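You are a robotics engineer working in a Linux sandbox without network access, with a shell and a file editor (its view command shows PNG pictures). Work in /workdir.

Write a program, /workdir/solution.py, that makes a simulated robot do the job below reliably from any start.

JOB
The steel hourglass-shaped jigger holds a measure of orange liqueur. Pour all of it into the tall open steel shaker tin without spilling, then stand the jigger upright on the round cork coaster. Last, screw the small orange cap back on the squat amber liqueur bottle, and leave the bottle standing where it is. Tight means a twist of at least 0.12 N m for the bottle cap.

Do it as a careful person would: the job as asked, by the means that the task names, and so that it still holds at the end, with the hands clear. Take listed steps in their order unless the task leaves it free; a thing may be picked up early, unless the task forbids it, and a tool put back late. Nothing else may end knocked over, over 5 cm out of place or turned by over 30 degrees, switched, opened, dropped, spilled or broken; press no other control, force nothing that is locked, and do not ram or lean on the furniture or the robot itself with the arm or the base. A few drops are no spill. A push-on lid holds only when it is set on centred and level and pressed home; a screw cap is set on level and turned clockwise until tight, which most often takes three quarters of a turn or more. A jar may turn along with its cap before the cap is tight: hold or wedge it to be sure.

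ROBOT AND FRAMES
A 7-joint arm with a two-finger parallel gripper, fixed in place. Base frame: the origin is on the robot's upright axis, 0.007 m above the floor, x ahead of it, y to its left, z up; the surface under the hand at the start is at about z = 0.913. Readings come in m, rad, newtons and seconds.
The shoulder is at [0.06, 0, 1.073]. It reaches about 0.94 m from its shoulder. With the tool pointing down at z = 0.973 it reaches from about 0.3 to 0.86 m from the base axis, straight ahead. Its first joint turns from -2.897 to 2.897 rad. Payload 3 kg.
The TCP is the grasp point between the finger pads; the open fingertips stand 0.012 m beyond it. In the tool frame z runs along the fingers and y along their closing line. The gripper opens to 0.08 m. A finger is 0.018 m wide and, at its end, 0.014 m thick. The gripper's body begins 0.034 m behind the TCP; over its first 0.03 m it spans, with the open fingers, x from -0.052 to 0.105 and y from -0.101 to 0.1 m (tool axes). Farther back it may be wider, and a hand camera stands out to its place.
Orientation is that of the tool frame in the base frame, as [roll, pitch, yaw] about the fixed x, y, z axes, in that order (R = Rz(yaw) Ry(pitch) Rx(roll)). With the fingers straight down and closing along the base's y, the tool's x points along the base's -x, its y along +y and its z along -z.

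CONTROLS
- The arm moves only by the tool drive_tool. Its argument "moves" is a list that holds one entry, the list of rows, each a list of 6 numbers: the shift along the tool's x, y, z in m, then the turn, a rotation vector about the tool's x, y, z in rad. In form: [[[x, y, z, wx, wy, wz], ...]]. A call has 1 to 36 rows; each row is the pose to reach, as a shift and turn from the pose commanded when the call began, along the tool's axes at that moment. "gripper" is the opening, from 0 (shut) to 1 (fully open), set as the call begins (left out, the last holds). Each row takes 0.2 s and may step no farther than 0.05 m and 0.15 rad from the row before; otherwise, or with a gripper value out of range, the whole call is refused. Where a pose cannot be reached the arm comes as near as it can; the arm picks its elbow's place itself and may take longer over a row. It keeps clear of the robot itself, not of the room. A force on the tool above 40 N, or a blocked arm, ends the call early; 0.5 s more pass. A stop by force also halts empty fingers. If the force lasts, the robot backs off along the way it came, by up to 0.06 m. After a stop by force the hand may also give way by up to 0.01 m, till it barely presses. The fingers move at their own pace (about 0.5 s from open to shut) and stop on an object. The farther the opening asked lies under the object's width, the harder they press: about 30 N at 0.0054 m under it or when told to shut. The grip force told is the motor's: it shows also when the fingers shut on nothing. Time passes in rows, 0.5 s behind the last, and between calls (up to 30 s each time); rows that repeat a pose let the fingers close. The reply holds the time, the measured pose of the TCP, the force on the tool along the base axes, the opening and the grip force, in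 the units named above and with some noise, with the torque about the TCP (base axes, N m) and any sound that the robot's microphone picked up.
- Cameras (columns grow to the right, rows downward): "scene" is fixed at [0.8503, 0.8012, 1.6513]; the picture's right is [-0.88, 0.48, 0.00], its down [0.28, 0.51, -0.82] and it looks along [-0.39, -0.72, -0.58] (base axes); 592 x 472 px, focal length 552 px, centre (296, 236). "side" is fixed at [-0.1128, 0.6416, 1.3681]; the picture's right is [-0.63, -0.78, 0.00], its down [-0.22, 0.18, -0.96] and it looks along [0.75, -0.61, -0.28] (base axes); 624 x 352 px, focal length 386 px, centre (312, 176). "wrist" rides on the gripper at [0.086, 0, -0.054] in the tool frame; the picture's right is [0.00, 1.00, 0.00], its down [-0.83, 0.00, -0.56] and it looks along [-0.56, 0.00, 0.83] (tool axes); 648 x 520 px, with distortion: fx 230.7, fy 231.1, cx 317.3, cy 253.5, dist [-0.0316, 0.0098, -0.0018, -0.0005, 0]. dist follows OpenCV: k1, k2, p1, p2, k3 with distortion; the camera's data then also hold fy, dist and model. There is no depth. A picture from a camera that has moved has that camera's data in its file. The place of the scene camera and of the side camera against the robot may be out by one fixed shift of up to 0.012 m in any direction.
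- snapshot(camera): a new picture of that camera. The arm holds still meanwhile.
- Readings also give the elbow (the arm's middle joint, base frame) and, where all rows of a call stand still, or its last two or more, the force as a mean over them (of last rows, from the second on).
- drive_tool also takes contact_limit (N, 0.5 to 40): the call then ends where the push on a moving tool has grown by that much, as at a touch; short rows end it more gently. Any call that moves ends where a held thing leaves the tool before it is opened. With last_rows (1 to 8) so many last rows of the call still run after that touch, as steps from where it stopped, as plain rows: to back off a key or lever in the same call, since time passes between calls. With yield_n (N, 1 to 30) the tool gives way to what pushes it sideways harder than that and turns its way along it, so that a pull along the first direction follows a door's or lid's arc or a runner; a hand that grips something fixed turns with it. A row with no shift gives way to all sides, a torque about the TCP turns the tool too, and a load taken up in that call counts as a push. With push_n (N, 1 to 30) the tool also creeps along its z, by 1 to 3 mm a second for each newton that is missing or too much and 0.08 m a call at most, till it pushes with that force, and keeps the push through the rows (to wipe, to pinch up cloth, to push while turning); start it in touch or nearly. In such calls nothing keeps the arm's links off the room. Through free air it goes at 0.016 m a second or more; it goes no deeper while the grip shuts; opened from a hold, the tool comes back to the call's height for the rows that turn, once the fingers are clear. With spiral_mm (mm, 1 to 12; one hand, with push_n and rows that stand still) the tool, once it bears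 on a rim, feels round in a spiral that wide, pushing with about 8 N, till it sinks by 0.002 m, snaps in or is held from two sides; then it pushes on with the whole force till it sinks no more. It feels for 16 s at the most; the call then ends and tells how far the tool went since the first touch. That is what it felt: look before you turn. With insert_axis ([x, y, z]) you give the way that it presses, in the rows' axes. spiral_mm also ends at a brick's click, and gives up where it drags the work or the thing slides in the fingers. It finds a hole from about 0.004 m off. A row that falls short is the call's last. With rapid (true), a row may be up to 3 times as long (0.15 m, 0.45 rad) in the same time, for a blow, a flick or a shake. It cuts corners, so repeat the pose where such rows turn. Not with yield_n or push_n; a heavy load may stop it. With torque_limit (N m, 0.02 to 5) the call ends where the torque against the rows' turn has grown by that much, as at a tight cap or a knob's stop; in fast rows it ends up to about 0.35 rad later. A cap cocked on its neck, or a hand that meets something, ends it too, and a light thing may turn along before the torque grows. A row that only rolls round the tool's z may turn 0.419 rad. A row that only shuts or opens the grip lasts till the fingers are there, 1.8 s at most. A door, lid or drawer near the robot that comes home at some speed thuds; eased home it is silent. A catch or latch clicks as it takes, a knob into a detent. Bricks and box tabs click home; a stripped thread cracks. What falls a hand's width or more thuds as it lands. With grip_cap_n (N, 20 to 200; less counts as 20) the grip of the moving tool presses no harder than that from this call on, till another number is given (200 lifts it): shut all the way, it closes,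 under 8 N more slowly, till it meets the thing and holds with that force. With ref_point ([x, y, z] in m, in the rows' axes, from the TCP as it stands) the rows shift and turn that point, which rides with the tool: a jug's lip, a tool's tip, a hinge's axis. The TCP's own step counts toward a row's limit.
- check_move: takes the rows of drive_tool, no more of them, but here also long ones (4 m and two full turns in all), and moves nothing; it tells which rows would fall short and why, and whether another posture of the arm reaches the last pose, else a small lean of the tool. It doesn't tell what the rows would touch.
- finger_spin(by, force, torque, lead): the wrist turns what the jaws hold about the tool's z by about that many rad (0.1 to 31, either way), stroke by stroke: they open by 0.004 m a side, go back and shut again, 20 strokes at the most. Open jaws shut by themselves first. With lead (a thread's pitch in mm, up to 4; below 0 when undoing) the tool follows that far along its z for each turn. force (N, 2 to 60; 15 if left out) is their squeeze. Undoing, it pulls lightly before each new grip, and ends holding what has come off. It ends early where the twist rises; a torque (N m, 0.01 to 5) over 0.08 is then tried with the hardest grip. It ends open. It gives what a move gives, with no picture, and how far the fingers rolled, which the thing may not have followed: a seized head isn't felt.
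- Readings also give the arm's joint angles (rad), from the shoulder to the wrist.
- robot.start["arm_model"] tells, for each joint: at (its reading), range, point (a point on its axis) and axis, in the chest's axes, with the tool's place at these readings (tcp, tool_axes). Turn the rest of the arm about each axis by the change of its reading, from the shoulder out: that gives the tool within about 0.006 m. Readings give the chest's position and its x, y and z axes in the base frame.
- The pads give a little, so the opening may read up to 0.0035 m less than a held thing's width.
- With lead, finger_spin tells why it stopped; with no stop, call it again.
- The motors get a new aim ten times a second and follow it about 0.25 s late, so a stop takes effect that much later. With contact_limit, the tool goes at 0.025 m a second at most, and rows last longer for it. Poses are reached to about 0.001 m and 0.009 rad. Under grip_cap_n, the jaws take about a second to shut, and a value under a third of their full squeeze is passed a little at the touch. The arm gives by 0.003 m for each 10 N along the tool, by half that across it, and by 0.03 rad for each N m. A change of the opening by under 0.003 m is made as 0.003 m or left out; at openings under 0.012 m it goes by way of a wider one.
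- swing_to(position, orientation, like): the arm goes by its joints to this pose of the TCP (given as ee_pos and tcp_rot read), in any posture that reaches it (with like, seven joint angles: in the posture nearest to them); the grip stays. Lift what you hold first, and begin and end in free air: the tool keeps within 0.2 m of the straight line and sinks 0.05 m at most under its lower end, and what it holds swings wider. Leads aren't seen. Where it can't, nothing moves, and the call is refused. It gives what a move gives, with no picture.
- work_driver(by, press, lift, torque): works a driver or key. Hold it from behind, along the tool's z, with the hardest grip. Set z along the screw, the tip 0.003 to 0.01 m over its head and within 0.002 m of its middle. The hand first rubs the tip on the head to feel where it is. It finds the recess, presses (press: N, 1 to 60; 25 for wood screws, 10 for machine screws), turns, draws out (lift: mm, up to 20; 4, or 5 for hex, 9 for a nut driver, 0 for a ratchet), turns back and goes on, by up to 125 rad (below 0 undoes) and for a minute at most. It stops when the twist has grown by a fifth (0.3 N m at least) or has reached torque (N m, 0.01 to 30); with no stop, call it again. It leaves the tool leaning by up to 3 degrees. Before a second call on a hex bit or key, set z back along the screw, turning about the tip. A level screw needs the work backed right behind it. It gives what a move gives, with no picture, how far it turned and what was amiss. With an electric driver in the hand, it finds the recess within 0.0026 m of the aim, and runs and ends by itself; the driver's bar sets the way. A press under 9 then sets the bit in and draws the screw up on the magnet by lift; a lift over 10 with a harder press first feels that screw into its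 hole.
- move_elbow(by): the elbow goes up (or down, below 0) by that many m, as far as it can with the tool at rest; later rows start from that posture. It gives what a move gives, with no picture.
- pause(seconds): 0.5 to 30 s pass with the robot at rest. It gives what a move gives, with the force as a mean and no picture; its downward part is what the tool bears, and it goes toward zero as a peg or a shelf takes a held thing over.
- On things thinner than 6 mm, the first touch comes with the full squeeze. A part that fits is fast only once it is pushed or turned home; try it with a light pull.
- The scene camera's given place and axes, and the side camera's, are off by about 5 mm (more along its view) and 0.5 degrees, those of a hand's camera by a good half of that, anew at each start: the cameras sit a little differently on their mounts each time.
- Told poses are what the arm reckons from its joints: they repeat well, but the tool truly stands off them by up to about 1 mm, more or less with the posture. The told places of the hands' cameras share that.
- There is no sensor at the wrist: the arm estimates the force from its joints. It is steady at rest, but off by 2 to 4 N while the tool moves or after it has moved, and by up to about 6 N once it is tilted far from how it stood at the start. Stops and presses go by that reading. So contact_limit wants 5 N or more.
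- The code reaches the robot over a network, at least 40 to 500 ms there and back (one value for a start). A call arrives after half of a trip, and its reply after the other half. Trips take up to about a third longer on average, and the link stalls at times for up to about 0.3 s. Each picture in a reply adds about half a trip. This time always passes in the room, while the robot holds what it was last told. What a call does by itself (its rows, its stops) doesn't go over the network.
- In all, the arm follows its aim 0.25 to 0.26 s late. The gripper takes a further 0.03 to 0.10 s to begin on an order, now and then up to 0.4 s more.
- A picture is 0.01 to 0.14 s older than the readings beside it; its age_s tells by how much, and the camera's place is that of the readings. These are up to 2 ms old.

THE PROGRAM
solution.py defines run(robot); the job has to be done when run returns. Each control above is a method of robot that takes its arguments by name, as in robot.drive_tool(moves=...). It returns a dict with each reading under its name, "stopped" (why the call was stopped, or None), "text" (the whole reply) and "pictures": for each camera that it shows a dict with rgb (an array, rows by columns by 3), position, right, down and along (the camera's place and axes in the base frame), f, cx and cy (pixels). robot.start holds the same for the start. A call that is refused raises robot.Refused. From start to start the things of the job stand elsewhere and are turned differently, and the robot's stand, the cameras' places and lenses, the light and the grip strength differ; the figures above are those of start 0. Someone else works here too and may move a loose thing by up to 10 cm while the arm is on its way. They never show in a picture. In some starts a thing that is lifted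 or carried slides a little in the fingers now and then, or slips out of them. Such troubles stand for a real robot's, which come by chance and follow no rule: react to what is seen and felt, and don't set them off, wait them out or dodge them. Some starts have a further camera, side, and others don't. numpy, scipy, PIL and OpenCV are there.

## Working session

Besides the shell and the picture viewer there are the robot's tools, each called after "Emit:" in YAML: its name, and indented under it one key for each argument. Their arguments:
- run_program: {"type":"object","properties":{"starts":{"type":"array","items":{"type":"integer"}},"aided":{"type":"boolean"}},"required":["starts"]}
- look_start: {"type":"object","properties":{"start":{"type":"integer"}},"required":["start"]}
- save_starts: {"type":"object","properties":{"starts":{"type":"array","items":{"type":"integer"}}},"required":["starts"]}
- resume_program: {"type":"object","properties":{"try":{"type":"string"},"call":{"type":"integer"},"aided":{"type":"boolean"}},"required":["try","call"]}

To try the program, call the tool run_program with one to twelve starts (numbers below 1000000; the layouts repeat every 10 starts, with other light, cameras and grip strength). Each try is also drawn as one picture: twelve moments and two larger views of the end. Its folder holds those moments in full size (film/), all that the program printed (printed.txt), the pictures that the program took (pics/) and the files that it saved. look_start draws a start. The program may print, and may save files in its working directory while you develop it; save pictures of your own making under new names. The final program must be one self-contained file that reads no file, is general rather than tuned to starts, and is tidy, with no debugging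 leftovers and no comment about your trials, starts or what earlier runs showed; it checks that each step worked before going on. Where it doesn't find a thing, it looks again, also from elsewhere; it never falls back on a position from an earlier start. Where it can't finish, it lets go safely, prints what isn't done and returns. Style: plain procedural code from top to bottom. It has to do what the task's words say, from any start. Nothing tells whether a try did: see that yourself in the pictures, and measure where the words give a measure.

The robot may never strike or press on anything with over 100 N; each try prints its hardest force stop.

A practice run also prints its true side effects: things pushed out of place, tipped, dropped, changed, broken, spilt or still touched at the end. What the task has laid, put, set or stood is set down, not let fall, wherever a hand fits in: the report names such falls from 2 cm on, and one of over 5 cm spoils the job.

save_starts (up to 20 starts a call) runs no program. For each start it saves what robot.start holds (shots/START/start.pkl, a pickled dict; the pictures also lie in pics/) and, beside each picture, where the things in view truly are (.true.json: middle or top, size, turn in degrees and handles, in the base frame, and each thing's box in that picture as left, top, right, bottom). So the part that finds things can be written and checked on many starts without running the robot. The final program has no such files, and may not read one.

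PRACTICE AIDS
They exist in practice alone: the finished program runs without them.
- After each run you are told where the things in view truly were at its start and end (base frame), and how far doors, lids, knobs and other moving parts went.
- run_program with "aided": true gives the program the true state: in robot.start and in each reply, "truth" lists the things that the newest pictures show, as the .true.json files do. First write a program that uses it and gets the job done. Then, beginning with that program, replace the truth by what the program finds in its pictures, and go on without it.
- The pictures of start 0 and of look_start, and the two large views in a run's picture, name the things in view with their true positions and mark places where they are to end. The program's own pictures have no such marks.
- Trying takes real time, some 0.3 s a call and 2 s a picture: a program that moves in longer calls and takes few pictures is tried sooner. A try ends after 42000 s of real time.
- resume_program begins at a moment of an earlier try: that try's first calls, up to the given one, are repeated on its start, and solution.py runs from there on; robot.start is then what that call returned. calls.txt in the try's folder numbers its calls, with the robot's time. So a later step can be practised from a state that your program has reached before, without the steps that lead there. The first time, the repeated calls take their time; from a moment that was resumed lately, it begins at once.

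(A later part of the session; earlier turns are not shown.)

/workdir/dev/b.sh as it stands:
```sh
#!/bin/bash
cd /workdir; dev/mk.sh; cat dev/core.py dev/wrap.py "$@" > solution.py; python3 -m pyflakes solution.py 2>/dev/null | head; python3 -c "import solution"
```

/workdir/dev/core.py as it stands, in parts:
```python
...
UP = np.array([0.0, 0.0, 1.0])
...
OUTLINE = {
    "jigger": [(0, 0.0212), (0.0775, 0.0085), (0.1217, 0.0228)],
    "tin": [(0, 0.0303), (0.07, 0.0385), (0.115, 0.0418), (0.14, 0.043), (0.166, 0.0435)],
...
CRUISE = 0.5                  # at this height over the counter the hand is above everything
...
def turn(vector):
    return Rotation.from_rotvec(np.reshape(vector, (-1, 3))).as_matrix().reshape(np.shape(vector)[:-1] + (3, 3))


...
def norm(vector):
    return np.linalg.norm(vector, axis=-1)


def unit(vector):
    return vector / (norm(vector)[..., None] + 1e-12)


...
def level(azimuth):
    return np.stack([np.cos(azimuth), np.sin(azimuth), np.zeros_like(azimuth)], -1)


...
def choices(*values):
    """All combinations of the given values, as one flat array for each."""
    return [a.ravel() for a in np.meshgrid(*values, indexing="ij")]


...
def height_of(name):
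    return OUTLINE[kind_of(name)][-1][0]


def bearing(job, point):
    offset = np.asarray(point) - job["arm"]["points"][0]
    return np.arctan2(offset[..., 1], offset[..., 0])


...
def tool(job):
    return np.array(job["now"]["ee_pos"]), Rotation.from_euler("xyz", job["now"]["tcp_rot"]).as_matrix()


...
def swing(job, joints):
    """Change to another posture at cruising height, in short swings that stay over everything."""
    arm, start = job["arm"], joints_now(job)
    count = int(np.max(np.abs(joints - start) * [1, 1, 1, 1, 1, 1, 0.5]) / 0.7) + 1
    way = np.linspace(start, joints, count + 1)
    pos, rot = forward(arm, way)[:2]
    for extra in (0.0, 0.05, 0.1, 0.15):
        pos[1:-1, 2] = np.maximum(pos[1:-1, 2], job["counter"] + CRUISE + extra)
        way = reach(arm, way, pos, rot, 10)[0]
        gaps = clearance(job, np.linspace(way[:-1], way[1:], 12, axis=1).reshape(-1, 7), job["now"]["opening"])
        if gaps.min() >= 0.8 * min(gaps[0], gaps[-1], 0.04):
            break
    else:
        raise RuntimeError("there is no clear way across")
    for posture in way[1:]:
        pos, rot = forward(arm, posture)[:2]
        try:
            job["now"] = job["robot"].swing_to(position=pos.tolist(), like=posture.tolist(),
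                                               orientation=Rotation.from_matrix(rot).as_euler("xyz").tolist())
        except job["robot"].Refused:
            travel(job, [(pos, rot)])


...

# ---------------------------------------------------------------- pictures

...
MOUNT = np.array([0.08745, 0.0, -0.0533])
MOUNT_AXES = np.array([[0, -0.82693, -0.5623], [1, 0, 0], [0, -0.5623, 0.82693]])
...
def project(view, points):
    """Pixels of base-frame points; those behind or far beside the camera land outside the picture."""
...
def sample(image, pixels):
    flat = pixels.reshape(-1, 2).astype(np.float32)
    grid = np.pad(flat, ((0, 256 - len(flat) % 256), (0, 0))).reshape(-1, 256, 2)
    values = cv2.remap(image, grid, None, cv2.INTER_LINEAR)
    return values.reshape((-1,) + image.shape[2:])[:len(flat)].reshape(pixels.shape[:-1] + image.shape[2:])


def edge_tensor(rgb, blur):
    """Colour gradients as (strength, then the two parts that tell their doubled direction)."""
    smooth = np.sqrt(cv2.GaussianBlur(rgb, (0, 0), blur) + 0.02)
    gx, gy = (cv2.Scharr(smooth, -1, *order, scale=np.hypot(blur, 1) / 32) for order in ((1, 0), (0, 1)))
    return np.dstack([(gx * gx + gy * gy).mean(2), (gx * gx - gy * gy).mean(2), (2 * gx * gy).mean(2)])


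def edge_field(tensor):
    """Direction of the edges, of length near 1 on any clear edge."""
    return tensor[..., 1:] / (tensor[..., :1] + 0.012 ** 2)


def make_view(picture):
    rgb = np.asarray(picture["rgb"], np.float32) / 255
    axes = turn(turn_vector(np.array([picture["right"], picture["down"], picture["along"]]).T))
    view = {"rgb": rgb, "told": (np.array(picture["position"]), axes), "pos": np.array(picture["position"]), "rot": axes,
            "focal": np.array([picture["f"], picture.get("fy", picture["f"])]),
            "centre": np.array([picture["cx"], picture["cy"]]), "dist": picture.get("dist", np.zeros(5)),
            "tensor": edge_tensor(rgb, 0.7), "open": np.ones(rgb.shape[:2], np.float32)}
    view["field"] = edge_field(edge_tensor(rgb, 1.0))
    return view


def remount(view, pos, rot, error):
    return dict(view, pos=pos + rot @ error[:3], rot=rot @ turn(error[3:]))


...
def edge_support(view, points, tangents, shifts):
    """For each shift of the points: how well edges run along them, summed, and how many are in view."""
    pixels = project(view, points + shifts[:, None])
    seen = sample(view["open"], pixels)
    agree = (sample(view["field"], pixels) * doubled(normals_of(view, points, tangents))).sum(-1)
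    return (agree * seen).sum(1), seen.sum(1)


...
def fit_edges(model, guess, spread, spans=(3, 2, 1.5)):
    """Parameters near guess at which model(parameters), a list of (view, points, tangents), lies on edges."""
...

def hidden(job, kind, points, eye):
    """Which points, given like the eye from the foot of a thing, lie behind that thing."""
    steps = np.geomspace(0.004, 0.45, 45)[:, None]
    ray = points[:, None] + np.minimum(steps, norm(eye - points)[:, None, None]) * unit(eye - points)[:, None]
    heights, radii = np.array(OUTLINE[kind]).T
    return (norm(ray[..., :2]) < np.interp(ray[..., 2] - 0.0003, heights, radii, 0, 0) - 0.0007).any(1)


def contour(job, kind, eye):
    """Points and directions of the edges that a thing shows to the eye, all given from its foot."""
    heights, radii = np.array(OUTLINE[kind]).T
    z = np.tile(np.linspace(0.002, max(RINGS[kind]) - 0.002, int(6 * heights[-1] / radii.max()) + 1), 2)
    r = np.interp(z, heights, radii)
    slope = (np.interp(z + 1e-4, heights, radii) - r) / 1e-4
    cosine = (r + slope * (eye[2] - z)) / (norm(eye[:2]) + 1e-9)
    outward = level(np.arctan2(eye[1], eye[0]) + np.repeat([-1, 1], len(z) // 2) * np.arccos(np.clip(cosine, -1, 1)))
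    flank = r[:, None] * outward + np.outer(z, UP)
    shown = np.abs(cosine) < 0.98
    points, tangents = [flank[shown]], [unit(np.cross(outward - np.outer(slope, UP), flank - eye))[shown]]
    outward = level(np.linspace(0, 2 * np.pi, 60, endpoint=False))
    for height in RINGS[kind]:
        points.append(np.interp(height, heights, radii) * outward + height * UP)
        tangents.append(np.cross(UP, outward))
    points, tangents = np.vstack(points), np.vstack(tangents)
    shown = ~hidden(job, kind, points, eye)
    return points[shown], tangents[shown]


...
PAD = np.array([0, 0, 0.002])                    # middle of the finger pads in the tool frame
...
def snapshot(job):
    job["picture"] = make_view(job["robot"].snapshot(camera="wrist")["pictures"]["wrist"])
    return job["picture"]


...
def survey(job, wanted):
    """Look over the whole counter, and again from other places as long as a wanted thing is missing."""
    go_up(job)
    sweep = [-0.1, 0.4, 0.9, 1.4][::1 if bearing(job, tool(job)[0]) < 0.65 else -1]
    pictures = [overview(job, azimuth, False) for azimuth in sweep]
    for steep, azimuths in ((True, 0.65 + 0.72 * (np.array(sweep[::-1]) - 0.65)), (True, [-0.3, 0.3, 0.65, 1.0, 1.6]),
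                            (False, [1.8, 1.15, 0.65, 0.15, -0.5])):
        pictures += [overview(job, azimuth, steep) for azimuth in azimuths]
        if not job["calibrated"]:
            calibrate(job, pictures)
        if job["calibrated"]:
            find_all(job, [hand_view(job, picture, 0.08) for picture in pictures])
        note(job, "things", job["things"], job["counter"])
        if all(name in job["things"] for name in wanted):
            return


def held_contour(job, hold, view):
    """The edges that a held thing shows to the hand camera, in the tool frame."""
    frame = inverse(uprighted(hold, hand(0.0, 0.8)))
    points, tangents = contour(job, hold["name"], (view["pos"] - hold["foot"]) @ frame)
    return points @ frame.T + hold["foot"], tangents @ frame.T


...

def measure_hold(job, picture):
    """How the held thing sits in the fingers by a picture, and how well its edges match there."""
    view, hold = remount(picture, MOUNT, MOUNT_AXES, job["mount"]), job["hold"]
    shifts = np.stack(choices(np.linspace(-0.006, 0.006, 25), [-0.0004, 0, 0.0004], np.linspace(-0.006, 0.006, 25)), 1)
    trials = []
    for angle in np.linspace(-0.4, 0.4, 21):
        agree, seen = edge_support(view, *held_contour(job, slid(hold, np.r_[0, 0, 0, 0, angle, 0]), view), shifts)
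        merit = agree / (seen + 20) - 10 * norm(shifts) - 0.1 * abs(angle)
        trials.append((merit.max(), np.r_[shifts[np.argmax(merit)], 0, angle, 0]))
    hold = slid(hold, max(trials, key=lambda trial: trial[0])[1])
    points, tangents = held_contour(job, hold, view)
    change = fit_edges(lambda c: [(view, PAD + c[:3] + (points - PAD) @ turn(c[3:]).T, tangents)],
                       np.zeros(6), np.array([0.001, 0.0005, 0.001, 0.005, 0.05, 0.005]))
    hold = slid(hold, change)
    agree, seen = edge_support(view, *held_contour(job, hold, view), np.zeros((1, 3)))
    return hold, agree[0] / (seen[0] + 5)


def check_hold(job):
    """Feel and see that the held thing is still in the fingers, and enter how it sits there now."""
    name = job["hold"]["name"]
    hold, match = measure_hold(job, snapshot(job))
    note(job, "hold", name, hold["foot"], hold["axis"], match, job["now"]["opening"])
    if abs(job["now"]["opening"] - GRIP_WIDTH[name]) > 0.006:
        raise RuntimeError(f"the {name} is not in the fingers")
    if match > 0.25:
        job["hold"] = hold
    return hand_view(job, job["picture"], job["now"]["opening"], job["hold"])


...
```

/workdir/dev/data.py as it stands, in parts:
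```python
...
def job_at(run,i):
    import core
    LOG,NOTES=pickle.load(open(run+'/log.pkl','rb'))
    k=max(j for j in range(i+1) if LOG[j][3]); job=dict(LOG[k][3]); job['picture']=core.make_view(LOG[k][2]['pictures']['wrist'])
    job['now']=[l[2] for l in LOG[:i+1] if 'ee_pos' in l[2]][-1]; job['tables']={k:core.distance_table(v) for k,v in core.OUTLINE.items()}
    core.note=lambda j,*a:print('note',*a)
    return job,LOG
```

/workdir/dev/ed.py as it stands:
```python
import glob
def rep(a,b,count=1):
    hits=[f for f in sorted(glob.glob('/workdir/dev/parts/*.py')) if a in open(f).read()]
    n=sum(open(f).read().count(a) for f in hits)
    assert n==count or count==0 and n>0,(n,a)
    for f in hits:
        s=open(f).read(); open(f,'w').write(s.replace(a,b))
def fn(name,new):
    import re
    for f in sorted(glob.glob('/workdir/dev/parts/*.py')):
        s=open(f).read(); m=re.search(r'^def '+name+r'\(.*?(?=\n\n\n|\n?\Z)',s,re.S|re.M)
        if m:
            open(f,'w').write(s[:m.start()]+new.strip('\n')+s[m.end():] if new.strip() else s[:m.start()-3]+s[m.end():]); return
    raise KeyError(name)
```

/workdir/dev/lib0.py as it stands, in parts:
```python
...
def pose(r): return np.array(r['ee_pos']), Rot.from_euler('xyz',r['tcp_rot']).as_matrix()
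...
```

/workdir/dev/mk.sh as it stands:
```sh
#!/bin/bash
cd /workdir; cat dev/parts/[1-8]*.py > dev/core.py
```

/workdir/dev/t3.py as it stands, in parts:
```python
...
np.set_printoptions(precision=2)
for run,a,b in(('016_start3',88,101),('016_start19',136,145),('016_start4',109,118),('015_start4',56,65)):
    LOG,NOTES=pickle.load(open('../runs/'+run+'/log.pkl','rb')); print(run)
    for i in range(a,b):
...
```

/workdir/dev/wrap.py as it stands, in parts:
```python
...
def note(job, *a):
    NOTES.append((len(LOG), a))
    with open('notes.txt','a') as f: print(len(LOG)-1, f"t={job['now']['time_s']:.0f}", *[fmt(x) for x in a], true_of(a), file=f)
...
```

View /tmp/v.png

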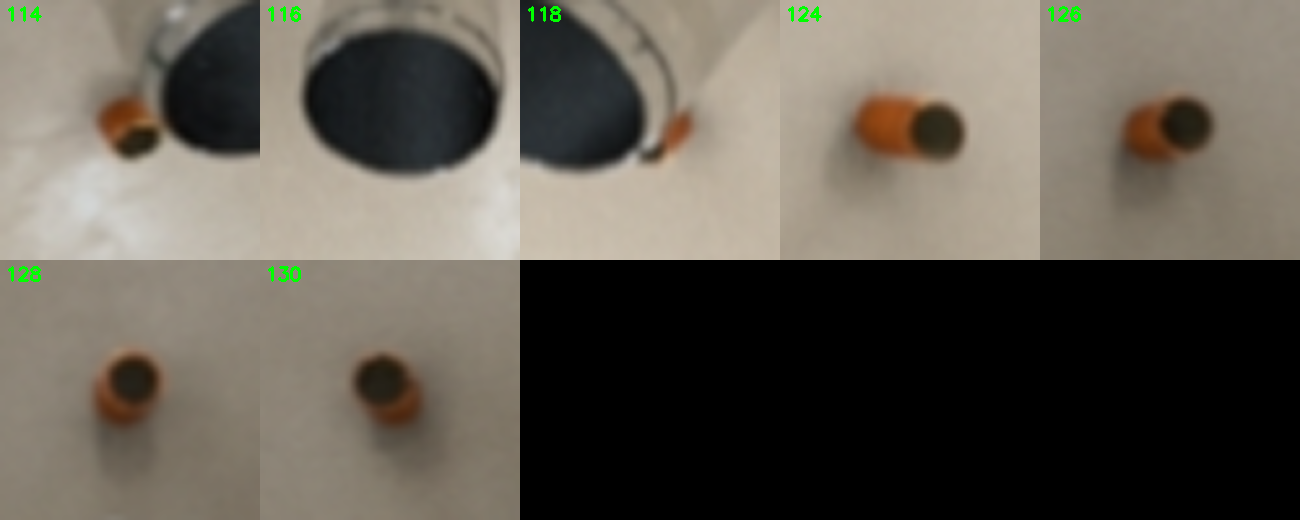

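View /tmp/w.png

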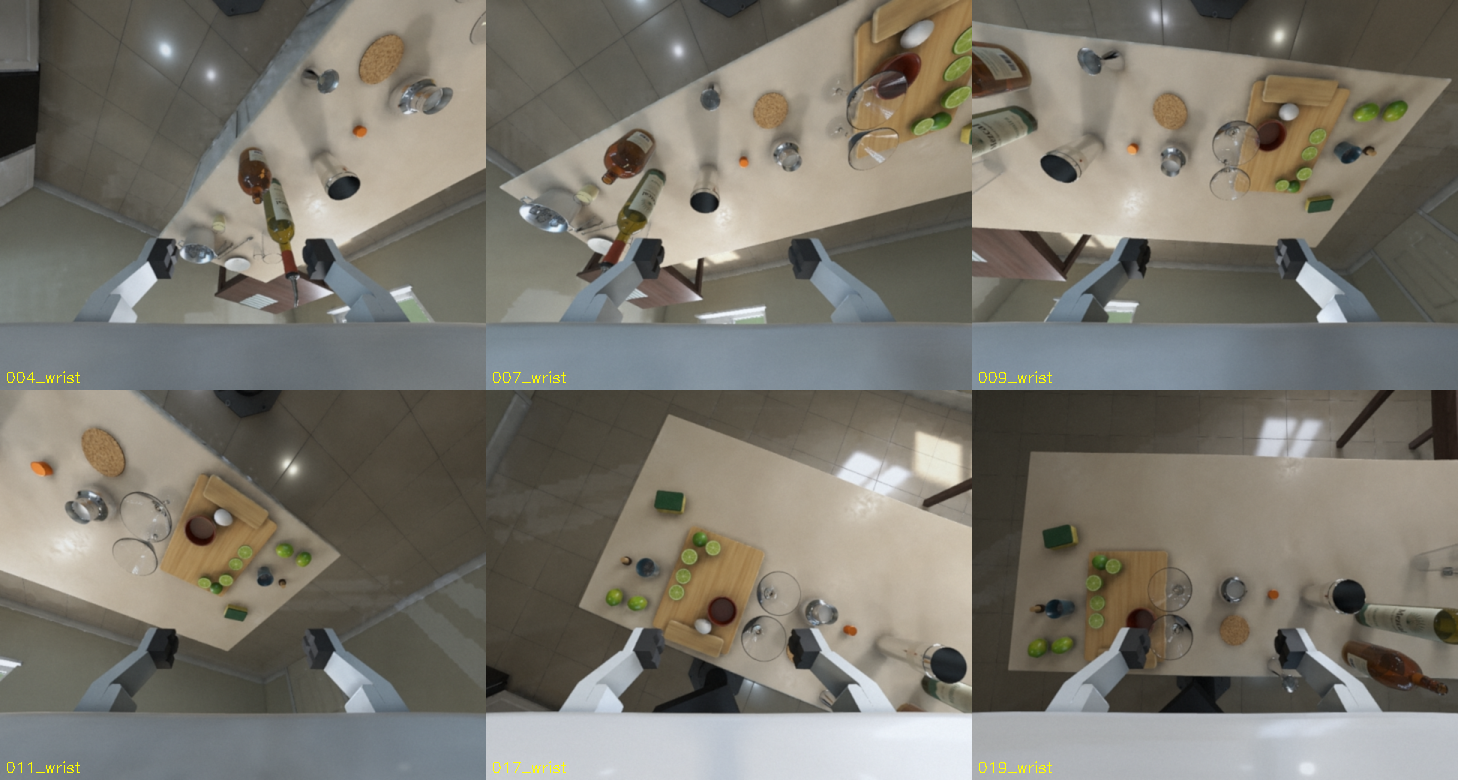

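```bash
cd /workdir/dev; export OMP_NUM_THREADS=1 OPENBLAS_NUM_THREADS=1; cat > t4.py <<'E'
from data import *
from core import *
ims=[]
for run in('016_start3','016_start19','016_start4','016_start12'):
    LOG,NOTES=pickle.load(open('../runs/'+run+'/log.pkl','rb'))
    i=min(i for i,l in enumerate(LOG) if l[3] and l[3]['hold']); n,k,r,st=LOG[i]
    v=make_view(r['pictures']['wrist']); own=remount(v,MOUNT,MOUNT_AXES,st['mount']); p,R=tool(st)
    tr=[t for t in r['truth'] if t['name']=='jigger'][0]; foot=(np.array(tr['centre'])-.061*UP-p)@R; foot[1]=0; ax=UP@R
    out=level(np.linspace(0,2*np.pi,90,endpoint=False))@R; tg=np.cross(ax,out)
    c=fit_edges(lambda c:[(own,foot+c[:3]+.1217*ax+c[3]*out,tg)],np.r_[0,0,0,.0228],np.array([.0005,.0005,.0005,.002]),spans=(6,4,2)); print(run,c*1e3,tr['size']); foot=foot+c[:3]
    H,Rr=np.mgrid[.13:.06:-.0002,0:.027:.0001]
    pts=foot+H[...,None,None]*ax+Rr[...,None,None]*out
    g=np.sqrt(v['rgb'].mean(2)); ridge=cv2.GaussianBlur(g,(0,0),2.0)-cv2.GaussianBlur(g,(0,0),.6)
    m=sample(ridge,project(own,pts[::2]))
    m=np.repeat(m.mean(-1),2,0)
    im=cv2.cvtColor(np.clip(128-m*2500,0,255).astype(np.uint8),cv2.COLOR_GRAY2BGR)
    for h in range(60,130,5): cv2.putText(im,f'-{h}',(0,int((130-h)*5)+4),0,.35,(0,0,255))
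    for x in range(5,27,5): cv2.putText(im,f'|{x}',(x*10-1,345),0,.35,(0,0,255))
    mx=ndimage.maximum_filter(m,(41,21)); pk=np.argwhere((m==mx)&(m>.012))[::2]; print([(round(H[a,b]*1e3,1),round(Rr[a,b]*1e3,1),round(float(m[a,b]),3)) for a,b in pk.tolist()])
    cc=project(own,foot+.11*ax); crop=cv2.resize(cv2.getRectSubPix(np.ascontiguousarray(r['pictures']['wrist']['rgb'][...,::-1]),(260,260),tuple(cc)),(405,405),interpolation=cv2.INTER_CUBIC)
    ims.append(np.vstack([cv2.resize(im,None,fx=1.5,fy=1.5),crop]))
cv2.imwrite('/tmp/v.png',np.hstack(ims))
E
python3 t4.py | sed 's/np.float64//g'
```

```text
016_start3 [-0.298  0.387 -0.252 21.647] [0.046, 0.046, 0.122]
[((129.6), (0.0), 0.02), ((129.4), (0.0), 0.02), ((127.6), (14.6), 0.016), ((125.6), (16.9), 0.015), ((122.0), (0.0), 0.037), ((121.6), (21.4), 0.082), ((118.8), (24.3), 0.018), ((115.2), (19.1), 0.046), ((110.0), (23.8), 0.012), ((108.8), (16.6), 0.027), ((106.0), (18.7), 0.015), ((102.8), (0.1), 0.012), ((102.0), (13.5), 0.016), ((86.0), (7.2), 0.013), ((60.4), (0.0), 0.018)]
016_start19 [-1.061 -0.178 -0.893 21.481] [0.046, 0.046, 0.122]
[((130.0), (11.3), 0.012), ((128.8), (0.0), 0.023), ((121.6), (21.2), 0.045), ((120.8), (0.0), 0.018), ((120.0), (22.5), 0.036), ((114.8), (19.3), 0.027), ((109.2), (16.4), 0.017), ((66.8), (0.0), 0.025)]
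016_start4 [-0.231  0.089 -0.167 21.568] [0.046, 0.046, 0.122]
[((126.0), (0.0), 0.02), ((121.2), (0.0), 0.022), ((121.0), (0.0), 0.022), ((119.2), (23.7), 0.013), ((115.6), (18.9), 0.019), ((109.2), (16.6), 0.016)]
016_start12 [-0.25  -0.202 -0.159 21.595] [0.046, 0.046, 0.122]
[((129.6), (4.0), 0.014), ((127.6), (6.2), 0.016), ((127.2), (0.1), 0.038), ((125.2), (8.7), 0.013), ((124.8), (17.4), 0.025), ((123.6), (3.2), 0.014), ((121.6), (21.3), 0.079), ((120.4), (13.8), 0.015), ((119.6), (0.0), 0.058), ((119.2), (15.0), 0.016), ((116.8), (26.9), 0.019), ((115.2), (19.1), 0.04), ((113.6), (20.7), 0.027), ((108.8), (16.6), 0.024), ((106.0), (19.1), 0.015), ((101.6), (13.8), 0.02), ((100.8), (0.0), 0.051), ((84.8), (7.5), 0.016), ((75.2), (4.0), 0.013), ((65.6), (0.0), 0.059), ((60.8), (2.1), 0.016)]
```

View /tmp/v.png

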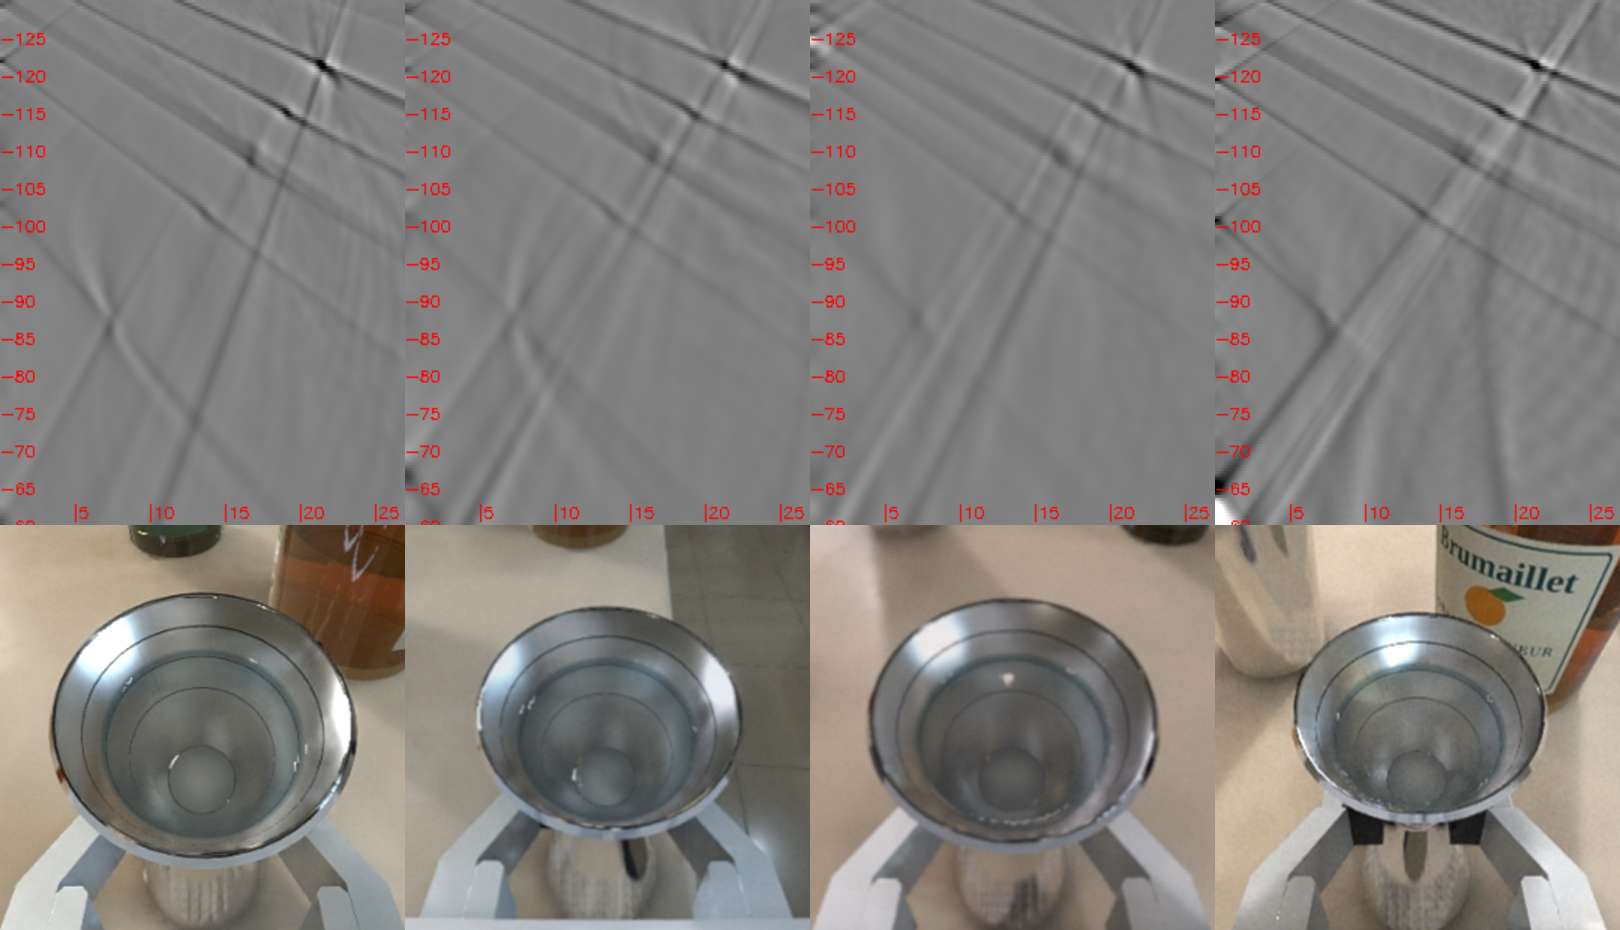

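```bash
cd /workdir/dev; export OMP_NUM_THREADS=1 OPENBLAS_NUM_THREADS=1; cat > /tmp/p.py <<'E'
from ed import *
rep('"jigger": [(0, 0.0212), (0.0775, 0.0085), (0.1217, 0.0228)]','"jigger": [(0, 0.021), (0.0775, 0.0075), (0.1217, 0.0224)]')
rep('''def make_view(picture):''','''def line_field(rgb, blur):
    """Direction of the thin dark lines, in the form of an edge field."""
    smooth = cv2.GaussianBlur(np.sqrt(rgb.mean(2)), (0, 0), blur)
    xx, xy, yy = (cv2.Sobel(smooth, -1, *order, scale=blur ** 2 / 4) for order in ((2, 0), (1, 1), (0, 2)))
    field = np.dstack([xx - yy, 2 * xy])
    return field / (norm(field)[..., None] + 0.003)


def make_view(picture):''')
fn('held_contour','''
def frame_along(axis):
    """Axes whose z is the given one."""
    side = unit(np.cross(axis, [0.6, 0.7, 0.3]))
    return np.stack([side, np.cross(axis, side), axis], 1)


def posed_contour(pose, eye):
    """Points and directions of the edges that a thing, with any foot and axis, shows to the eye."""
    frame = frame_along(pose["axis"])
    points, tangents = contour(pose["name"], (eye - pose["foot"]) @ frame)
    return points @ frame.T + pose["foot"], tangents @ frame.T


def measure_marks(pose, eye):
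    """Points and directions of the lines inside the jigger that the eye sees through its mouth."""
    frame = frame_along(pose["axis"])
    eye = (eye - pose["foot"]) @ frame
    mark, angle = choices(np.arange(len(MARKS)), np.arange(36) * np.pi / 18)
    points = MARKS[mark, :1] * UP + MARKS[mark, 1:] * level(angle)
    at_mouth = points + (eye - points) * (MARKS[0, 0] - points[:, 2:]) / (eye[2] - points[:, 2:])
    shown = norm(at_mouth[:, :2]) < MARKS[0, 1] + np.where(mark, -0.001, 0.001)
    return points[shown] @ frame.T + pose["foot"], level(angle + np.pi / 2)[shown] @ frame.T
''')
fn('slid','''
def slid(hold, shift, angle):
    """A hold shifted, and turned about the fingers' closing line."""
    rot = turn([0, angle, 0])
    return dict(hold, foot=PAD + shift + rot @ (hold["foot"] - PAD), axis=rot @ hold["axis"])
''')
fn('measure_hold','''
def measure_hold(job, picture):
    """How the held thing sits in the fingers by a picture, how well that matches, and how well the old hold does."""
    view, hold = remount(picture, MOUNT, MOUNT_AXES, job["mount"]), job["hold"]
    lines = measure_marks if hold["name"] == "jigger" else posed_contour
    for blur, scope, steps, aside, swing_range in ((1.8, 0.008, 29, [0], 0.36), (1.2, 0.0012, 9, [-0.0004, 0, 0.0004], 0.06),
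                                                   (1.2, 0.0003, 5, [-0.00015, 0, 0.00015], 0.02)):
        view["field"] = line_field(view["rgb"], blur) if lines is measure_marks else edge_field(edge_tensor(view["rgb"], 0.6 * blur))
        shifts = np.stack(choices(np.linspace(-scope, scope, steps), aside, np.linspace(-scope, scope, steps)), 1)
        trials = []
        for angle in np.linspace(-swing_range, swing_range, 19):
            turned = slid(hold, 0, angle)
            agree, seen = edge_support(view, *lines(turned, view["pos"]), shifts)
            merit = agree / (seen + 20) - 10 * norm(shifts) - 0.2 * norm(turned["axis"] - job["hold"]["axis"])
            trials.append((merit.max(), slid(hold, shifts[np.argmax(merit)], angle)))
        hold = max(trials, key=lambda trial: trial[0])[1]
    agree, seen = np.hstack([edge_support(view, *lines(h, view["pos"]), np.zeros((1, 3))) for h in (hold, job["hold"])])
    return (hold, *(agree / (seen + 5)))
''')
rep('''    hold, match = measure_hold(job, snapshot(job))
    note(job, "hold", name, hold["foot"], hold["axis"], match, job["now"]["opening"])''','''    hold, match, old_match = measure_hold(job, snapshot(job))
    note(job, "hold", name, hold["foot"], hold["axis"], match, old_match, job["now"]["opening"])''')
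rep('    if match > 0.25:\n','    if match > max(0.25, old_match + 0.1):\n')
rep('''AHEAD = ''','''# The dark lines round the inside of the jigger as (height, radius), from its mouth down.
MARKS = np.array([(0.1215, 0.0213), (0.1152, 0.0191), (0.1088, 0.0165), (0.102, 0.0136), (0.0855, 0.0073)])
AHEAD = ''')
rep('hidden(job, ','hidden(',0); rep('contour(job, kind','contour(kind',0)
rep('[-0.3, 0.3, 0.65, 1.0, 1.6]','[-0.4, -0.1, 0.3, 0.65, 1.0, 1.4]'); rep('[1.8, 1.15, 0.65, 0.15, -0.5]','[1.15, 0.65, 0.15, -0.5]')
rep('''        pos[1:-1, 2] = np.maximum(pos[1:-1, 2], job["counter"] + CRUISE + extra)
''','''        pos[1:-1, 2] = np.maximum(pos[1:-1, 2], job["counter"] + CRUISE + extra)
        stretch = norm(pos - 0.21 * rot[..., 2] - arm["points"][1])[1:-1, None]
        pos[1:-1] -= 1.5 * np.maximum(0, stretch - 0.7) * level(bearing(job, pos[1:-1]))
''')
E
PYTHONPATH=. python3 /tmp/p.py; ./b.sh; cat > t_hold.py <<'E'
from data import *
from core import *
np.set_printoptions(precision=1)
for run in sys.argv[1:]:
  LOG,NOTES=pickle.load(open(run+'/log.pkl','rb')); cur=None; print(run)
  for i,(n,k,r,st) in enumerate(LOG):
    if st and not st['hold']: cur=None
    if st and st['hold']:
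        cur=cur or st['hold']; st['hold']=cur; t=time.time()
        v=make_view(r['pictures']['wrist']); h,m,m0=measure_hold(st,v); acc=m>max(.25,m0+.1)
        if acc: cur=h
        p,R=tool(st); tr=[t for t in r.get('truth',[]) if t['name']==('jigger' if h['name']=='jigger' else 'bottle cap')]
        c=h['foot']+height_of(h['name'])/2*h['axis']
        print(i,st['now']['opening'],f"m {m:.2f} {m0:.2f}{'*' if acc else ' '} p {np.arctan2(-h['axis'][2],h['axis'][0]):.3f} hand {np.arctan2(-R[2,2],R[2,0]):.3f} mid {c*1e3} tilt {np.degrees(np.arccos((R@h['axis'])[2])):.1f}",*(('T',tr[0]['tilt'],(tr[0]['centre']-p)@R*1e3) if tr else ''))
E
python3 t_hold.py ../runs/016_start3 ../runs/015_start4 ../runs/016_start12
```

```text
../runs/016_start3
33 0.0186 m 0.68 -0.15* p 0.222 hand 0.220 mid [-10.9   0.1   2.1] tilt 0.1 T 0 [-10.6   0.3   2.2]
35 0.0186 m 0.58 0.58  p 0.226 hand 0.215 mid [-10.9   0.1   2.3] tilt 0.8 T 1 [-10.5   0.    2.1]
37 0.0186 m 0.56 0.56  p 0.224 hand 0.248 mid [-10.9   0.1   2.1] tilt 1.4 T 2 [-10.4  -0.5   2.7]
39 0.0186 m 0.40 0.39  p 0.218 hand 0.360 mid [-10.8  -0.1   1.8] tilt 8.1 T 8 [-10.4   0.1   2.6]
41 0.0186 m 0.40 0.36  p 0.129 hand 0.356 mid [-12.    0.1  -0.2] tilt 13.0 T 8 [-10.3   0.6   2.4]
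43 0.0186 m 0.40 0.30  p 0.211 hand 0.351 mid [-10.9  -0.1   1.3] tilt 8.0 T 8 [-10.8  -0.1   2.4]
45 0.0182 m 0.40 0.06* p 0.186 hand 0.393 mid [-11.8   0.1   0.9] tilt 11.8 T 11 [-12.1  -0.5   2.7]
47 0.0182 m 0.40 0.39  p 0.182 hand 0.428 mid [-12.    0.1   0.7] tilt 14.1 T 13 [-12.    0.4   2.8]
49 0.0182 m 0.39 0.38  p 0.186 hand 0.421 mid [-12.    0.1   0.9] tilt 13.4 T 12 [-11.2   0.1   2.6]
52 0.0182 m 0.39 0.26* p 0.211 hand 2.481 mid [-12.    0.1   2.6] tilt 124.9 T 125 [-10.7  -0.    2.9]
55 0.0182 m 0.38 0.34  p 0.175 hand 0.417 mid [-11.9   0.1   0.2] tilt 13.8 T 12 [-11.5  -0.3   2.9]
57 0.0182 m 0.37 0.37  p 0.211 hand 0.386 mid [-12.    0.1   2.6] tilt 10.0 T 10 [-10.7  -0.5   3. ]
59 0.0182 m 0.42 0.41  p 0.209 hand 0.430 mid [-12.    0.1   2.4] tilt 12.7 T 13 [-10.7  -0.2   2.8]
../runs/015_start4
34 0.0186 m 0.58 0.04* p 0.181 hand 0.215 mid [-12.9  -0.    2.8] tilt 1.9 T 0 [-12.2   0.5   4.2]
36 0.0184 m 0.58 0.58  p 0.181 hand 0.224 mid [-12.9  -0.    2.8] tilt 2.4 T 1 [-13.3   0.6   3.7]
38 0.0184 m 0.59 0.55  p 0.141 hand 0.290 mid [-13.2   0.1   1.7] tilt 8.5 T 4 [-12.5   0.3   4.5]
40 0.0184 m 0.41 0.23* p 0.017 hand 0.164 mid [-15.   -0.   -0.1] tilt 8.4 T 3 [-13.4  -0.5   4.4]
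42 0.0184 m 0.27 0.25  p -0.130 hand 0.185 mid [-15.7  -0.   -2.2] tilt 18.0 T 2 [-13.3   0.3   4.1]
44 0.0184 m 0.59 0.54  p -0.023 hand 0.189 mid [-15.2  -0.   -0.6] tilt 12.1 T 1 [-12.8   0.8   4.8]
46 0.0184 m 0.38 0.37  p 0.019 hand 0.193 mid [-15.   -0.2   0.1] tilt 10.0 T 2 [-13.    0.9   4.2]
48 0.0184 m 0.53 0.49  p -0.023 hand 0.193 mid [-15.2  -0.   -0.7] tilt 12.4 T 2 [-12.9   0.9   4.2]
50 0.0184 m 0.49 0.40  p 0.073 hand 0.196 mid [-14.   -0.    0.9] tilt 7.1 T 1 [-12.5   1.4   4.8]
53 0.0181 m 0.44 -0.10* p -0.052 hand 2.546 mid [-5.7  0.4  0.9] tilt 121.7 T 117 [-11.5   1.    5.1]
56 0.0181 m 0.42 -0.04* p -0.050 hand 0.183 mid [-6.5  0.1  3.6] tilt 13.4 T 5 [-12.1   1.4   4.4]
65 0.0181 m 0.41 -0.09* p -0.043 hand 0.097 mid [-5.6 -0.1  3.6] tilt 8.1 T 3 [-12.7   0.3   3.7]
67 0.0181 m 0.43 0.40  p -0.034 hand 0.027 mid [-4.7 -0.1  2.5] tilt 3.7 T 2 [-12.3  -0.4   3.9]
69 0.0181 m 0.43 0.41  p -0.032 hand 0.027 mid [-5.4  0.   3.8] tilt 3.5 T 2 [-12.3  -0.    3.8]
71 0.0181 m 0.47 0.39  p -0.047 hand 0.041 mid [-4.6 -0.1  1.9] tilt 5.1 T 1 [-12.2  -0.9   3.9]
73 0.0181 m 0.53 0.35* p 0.039 hand 0.047 mid [-12.3  -0.1   2.9] tilt 0.7 T 1 [-12.   -0.6   4. ]
75 0.0181 m 0.54 0.53  p 0.039 hand 0.046 mid [-12.3  -0.3   2.8] tilt 0.7 T 1 [-11.6  -0.8   3.7]
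98 0.0313 m 0.70 0.67  p 1.949 hand 1.949 mid [ 3.2 -0.4  5.1] tilt 0.0 T 0 [6.4 0.7 5.2]
100 0.0313 m 0.71 0.70  p 1.947 hand 1.949 mid [ 2.6 -0.2  5.4] tilt 0.1 T 0 [5.9 0.3 4.9]
102 0.0313 m 0.62 0.57  p 1.942 hand 1.953 mid [ 3.6 -0.2  4.7] tilt 0.7 T 0 [5.8 0.2 4.8]
104 0.0313 m 0.64 0.57  p 1.944 hand 2.084 mid [2.9 0.3 4.9] tilt 8.0 T 8 [5.  0.2 5.3]
106 0.0313 m 0.75 0.56* p 1.944 hand 2.094 mid [3.  0.2 4.4] tilt 8.6 T 8 [5.3 0.5 4.9]
108 0.0313 m 0.74 0.73  p 1.942 hand 2.004 mid [2.9 0.6 4.4] tilt 3.6 T 3 [4.6 0.5 4.8]
../runs/016_start12
36 0.0183 m 0.65 -0.09* p 0.224 hand 0.224 mid [-12.1  -0.1   4.5] tilt 0.0 T 0 [-11.8   0.1   4.6]
38 0.0183 m 0.64 0.62  p 0.224 hand 0.224 mid [-12.2   0.    4.8] tilt 0.0 T 0 [-11.6   0.2   4.4]
40 0.0183 m 0.29 0.28  p 0.217 hand 0.187 mid [-12.2  -0.1   4.1] tilt 1.9 T 2 [-11.9  -0.3   4.9]
42 0.0183 m 0.61 0.61  p 0.224 hand 0.216 mid [-12.2   0.    4.8] tilt 1.0 T 1 [-11.   -0.2   4.4]
44 0.0183 m 0.64 0.59  p 0.204 hand 0.215 mid [-12.3   0.    3.6] tilt 1.1 T 1 [-11.3   0.2   4.4]
45 0.0183 m 0.65 0.60  p 0.217 hand 0.215 mid [-12.4   0.    4.6] tilt 0.9 T 1 [-11.3   0.2   4.4]
47 0.0183 m 0.66 0.61  p 0.210 hand 0.218 mid [-12.3   0.    4.1] tilt 1.5 T 1 [-11.2   0.2   4.8]
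49 0.0183 m 0.34 0.26  p 0.279 hand 0.219 mid [-11.9  -0.1   7.2] tilt 3.5 T 1 [-11.5  -0.2   4.9]
52 0.0183 m 0.42 0.41  p 0.215 hand 2.580 mid [-12.1  -0.1   4. ] tilt 116.1 T 116 [-11.6  -0.7   4.9]
55 0.0183 m 0.44 0.39  p 0.199 hand 0.221 mid [-12.3   0.    3.3] tilt 1.6 T 1 [-11.9   0.1   4.7]
57 0.0183 m 0.50 0.38* p -0.056 hand 0.186 mid [-7.7  0.3  1.7] tilt 13.9 T 2 [-11.5   0.1   5. ]
59 0.0183 m 0.46 0.46  p -0.052 hand 0.196 mid [-7.7  0.   2. ] tilt 14.2 T 2 [-11.1  -0.    4.8]
61 0.0183 m 0.47 0.41  p -0.050 hand 0.201 mid [-8.3 -0.1  3. ] tilt 14.4 T 2 [-12.    0.7   4.6]
63 0.0183 m 0.46 0.38  p -0.038 hand 0.209 mid [-7.3 -0.3  1.5] tilt 14.2 T 1 [-11.1  -0.3   4.6]
65 0.0183 m 0.44 0.38  p -0.070 hand 0.216 mid [-5.9  0.7 -1.7] tilt 16.4 T 1 [-11.7  -0.    5. ]
67 0.0183 m 0.44 0.39  p -0.052 hand 0.192 mid [-7.6  0.   1.5] tilt 14.1 T 2 [-11.7  -0.2   4.1]
92 0.031 m 0.77 0.72  p 1.151 hand 1.156 mid [-0.1 -0.2  5.5] tilt 0.3 T 0 [-0.7  0.1  6.1]
94 0.031 m 0.76 0.73  p 1.156 hand 1.143 mid [-0.4 -0.3  5.8] tilt 0.8 T 1 [-0.3 -0.5  6.5]
99 0.031 m 0.80 0.75  p 1.145 hand 1.143 mid [-0.6 -0.3  6. ] tilt 0.6 T 1 [-0.9 -0.5  6.1]
101 0.031 m 0.79 0.74  p 1.147 hand 1.176 mid [-0.3 -0.2  5.8] tilt 1.7 T 1 [-0.1 -0.2  5.6]
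103 0.031 m 0.79 0.73  p 1.142 hand 1.187 mid [-0.5 -0.3  5.8] tilt 2.5 T 2 [-0.5  0.5  6.3]
105 0.031 m 0.77 0.70  p 1.151 hand 1.191 mid [ 0.2 -0.2  5.5] tilt 2.3 T 2 [-1.1 -0.   6. ]
107 0.031 m 0.75 0.70  p 1.142 hand 1.185 mid [-0.7 -0.2  6. ] tilt 2.5 T 2 [-0.8 -0.   6.3]
109 0.031 m 0.76 0.71  p 1.142 hand 1.096 mid [-0.7 -0.2  6. ] tilt 2.7 T 3 [-0.4 -0.2  6.3]
114 0.031 m 0.74 0.69  p 1.156 hand 1.103 mid [-0.4 -0.2  6.1] tilt 3.0 T 3 [-0.7 -0.2  6. ]
119 0.031 m 0.72 0.68  p 1.136 hand 1.135 mid [-1.  -0.2  6.3] tilt 0.4 T 1 [-1.3  0.2  5.6]
123 0.031 m 0.75 0.68  p 1.127 hand 1.135 mid [-0.5 -0.2  6. ] tilt 0.5 T 0 [-0.5 -0.1  6. ]
```

```bash
cd /workdir/dev; export OMP_NUM_THREADS=1 OPENBLAS_NUM_THREADS=1; cat > v_hold.py <<'E'
from data import *
from core import *
ims=[]
for spec in sys.argv[1:]:
  run,idx=spec.split(':'); LOG,NOTES=pickle.load(open('../runs/'+run+'/log.pkl','rb'))
  for i in eval('['+idx+']'):
    n,k,r,st=LOG[i]; j=i
    while LOG[j-1][3] is None or LOG[j-1][3]['hold']: j-=1
    while LOG[j][3] is None: j+=1
    st['hold']=h0=measure_hold(LOG[j][3],make_view(LOG[j][2]['pictures']['wrist']))[0]
    v=make_view(r['pictures']['wrist']); own=remount(v,MOUNT,MOUNT_AXES,st['mount']); cap=h0['name']=='cap'
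    c=project(own,np.array([0,0,0.005])).astype(int)-[0,0 if cap else 30]; S,W=(4,50) if cap else (1.6,125)
    im=cv2.resize(r['pictures']['wrist']['rgb'][c[1]-W:c[1]+W,c[0]-W:c[0]+W,::-1],None,fx=S,fy=S,interpolation=cv2.INTER_CUBIC)
    h=measure_hold(st,v)[0]
    for hh,col in((h0,(0,255,0)),(h,(0,0,255))):
      for p in project(own,(posed_contour if cap else measure_marks)(hh,own['pos'])[0])[::2]: cv2.circle(im,tuple(((p-c+W+.5)*S).astype(int).tolist()),1,col,-1)
    cv2.putText(im,str(i),(5,20),0,.7,(0,255,0),2); ims.append(im)
while len(ims)%4: ims.append(ims[0]*0)
cv2.imwrite('/tmp/v.png',np.vstack([np.hstack(ims[i:i+4]) for i in range(0,len(ims),4)]))
E
python3 v_hold.py 015_start4:38,42,44,67 016_start12:49,55,59 016_start3:59
```

```text
(no output)
```

View /tmp/v.png

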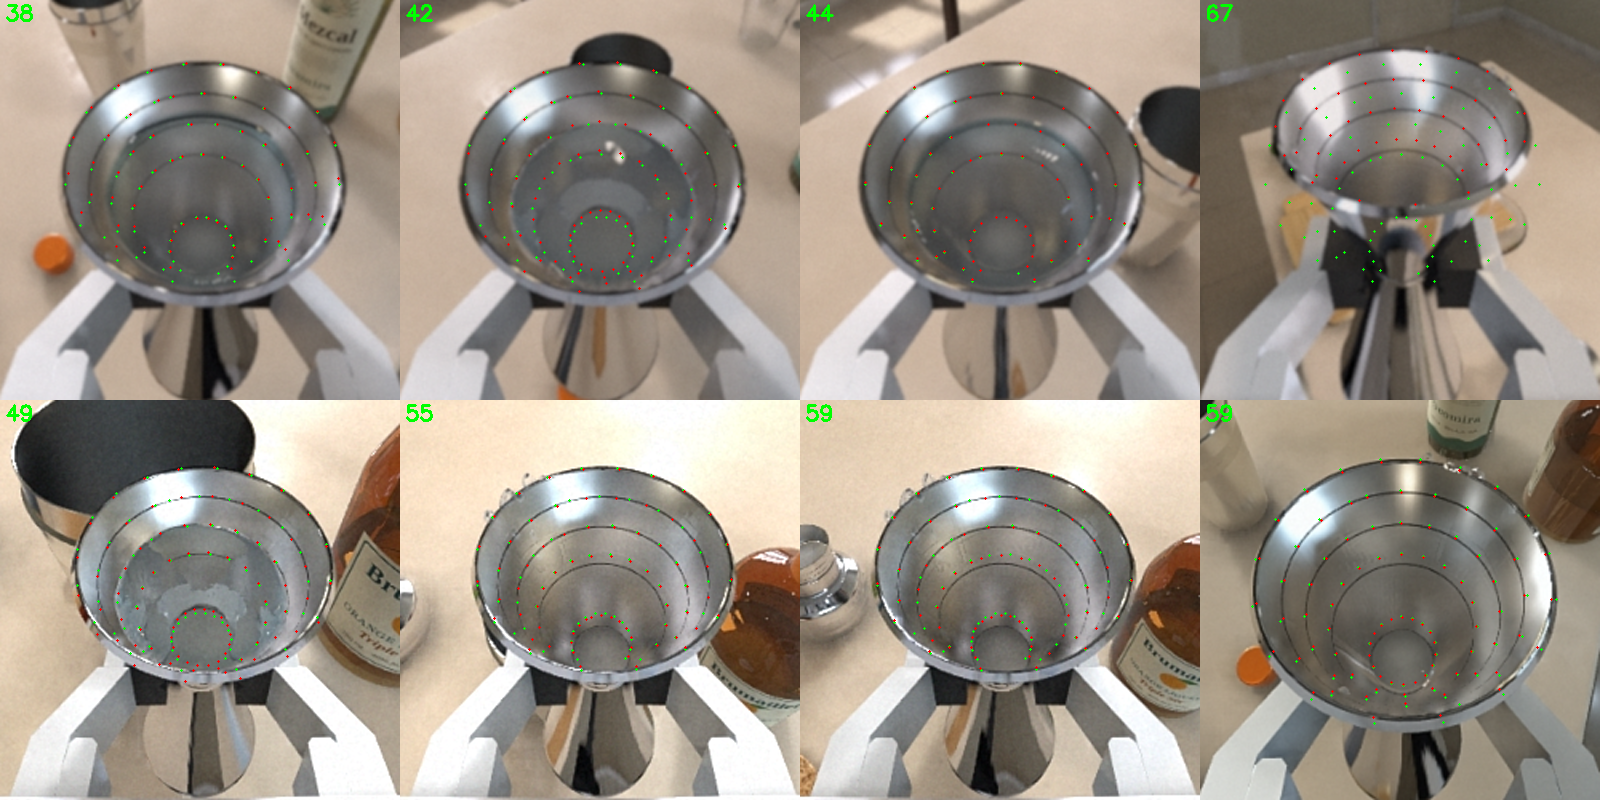

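```bash
cd /workdir/dev; export OMP_NUM_THREADS=1 OPENBLAS_NUM_THREADS=1; cat > t5.py <<'E'
from data import *
from core import *
for run,j,idx in(('016_start12',36,(55,59,65)),('016_start19',None,None),('016_start3',47,(55,59))):
    LOG,NOTES=pickle.load(open('../runs/'+run+'/log.pkl','rb'))
    if j is None: continue
    st=LOG[min(i for i,l in enumerate(LOG) if l[3] and l[3]['hold'])][3]
    h=measure_hold(st,make_view(LOG[j][2]['pictures']['wrist']))[0]
    for i in idx:
        v=make_view(LOG[i][2]['pictures']['wrist']); own=remount(v,MOUNT,MOUNT_AXES,st['mount']); F=frame_along(h['axis']); out=level(np.linspace(0,2*np.pi,90,endpoint=False))@F.T; out=out[out[:,2]>-.6]
        H,Rr=np.mgrid[.125:.07:-.0004,0.005:.024:.0001]
        g=np.sqrt(v['rgb'].mean(2)); ridge=cv2.GaussianBlur(g,(0,0),2.0)-cv2.GaussianBlur(g,(0,0),.6)
        m=sample(ridge,project(own,h['foot']+H[...,None,None]*h['axis']+Rr[...,None,None]*out)).mean(-1)
        pk=np.argwhere((m==ndimage.maximum_filter(m,(21,21)))&(m>.02)); print(run,i,[(round(H[a,b]*1e3,1),round(Rr[a,b]*1e3,1),round(float(m[a,b]),3)) for a,b in pk.tolist()])
E
python3 t5.py | sed 's/np.float64//g'
```

```text
016_start12 55 [((121.4), (21.3), 0.118), ((115.4), (18.9), 0.056), ((112.2), (22.1), 0.029), ((108.2), (16.7), 0.051), ((98.2), (13.6), 0.039), ((78.6), (7.2), 0.023)]
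016_start12 59 [((121.4), (21.3), 0.118), ((115.4), (18.9), 0.056), ((108.2), (16.7), 0.05), ((98.2), (13.6), 0.038), ((78.2), (7.4), 0.026)]
016_start12 65 [((124.6), (17.5), 0.038), ((122.6), (11.4), 0.021), ((121.4), (21.4), 0.079), ((120.6), (13.5), 0.021), ((119.4), (23.8), 0.033), ((115.4), (18.9), 0.058), ((111.4), (23.0), 0.02), ((108.2), (16.7), 0.047), ((98.6), (13.4), 0.037), ((79.0), (7.8), 0.046), ((70.2), (11.4), 0.021)]
016_start3 55 [((123.0), (19.4), 0.055), ((115.8), (18.1), 0.041), ((108.6), (16.0), 0.033), ((98.2), (13.8), 0.027), ((82.2), (7.6), 0.023)]
016_start3 59 [((124.2), (17.5), 0.033), ((122.2), (20.6), 0.042), ((115.0), (19.0), 0.041), ((107.8), (16.8), 0.033), ((98.2), (13.8), 0.027)]
```

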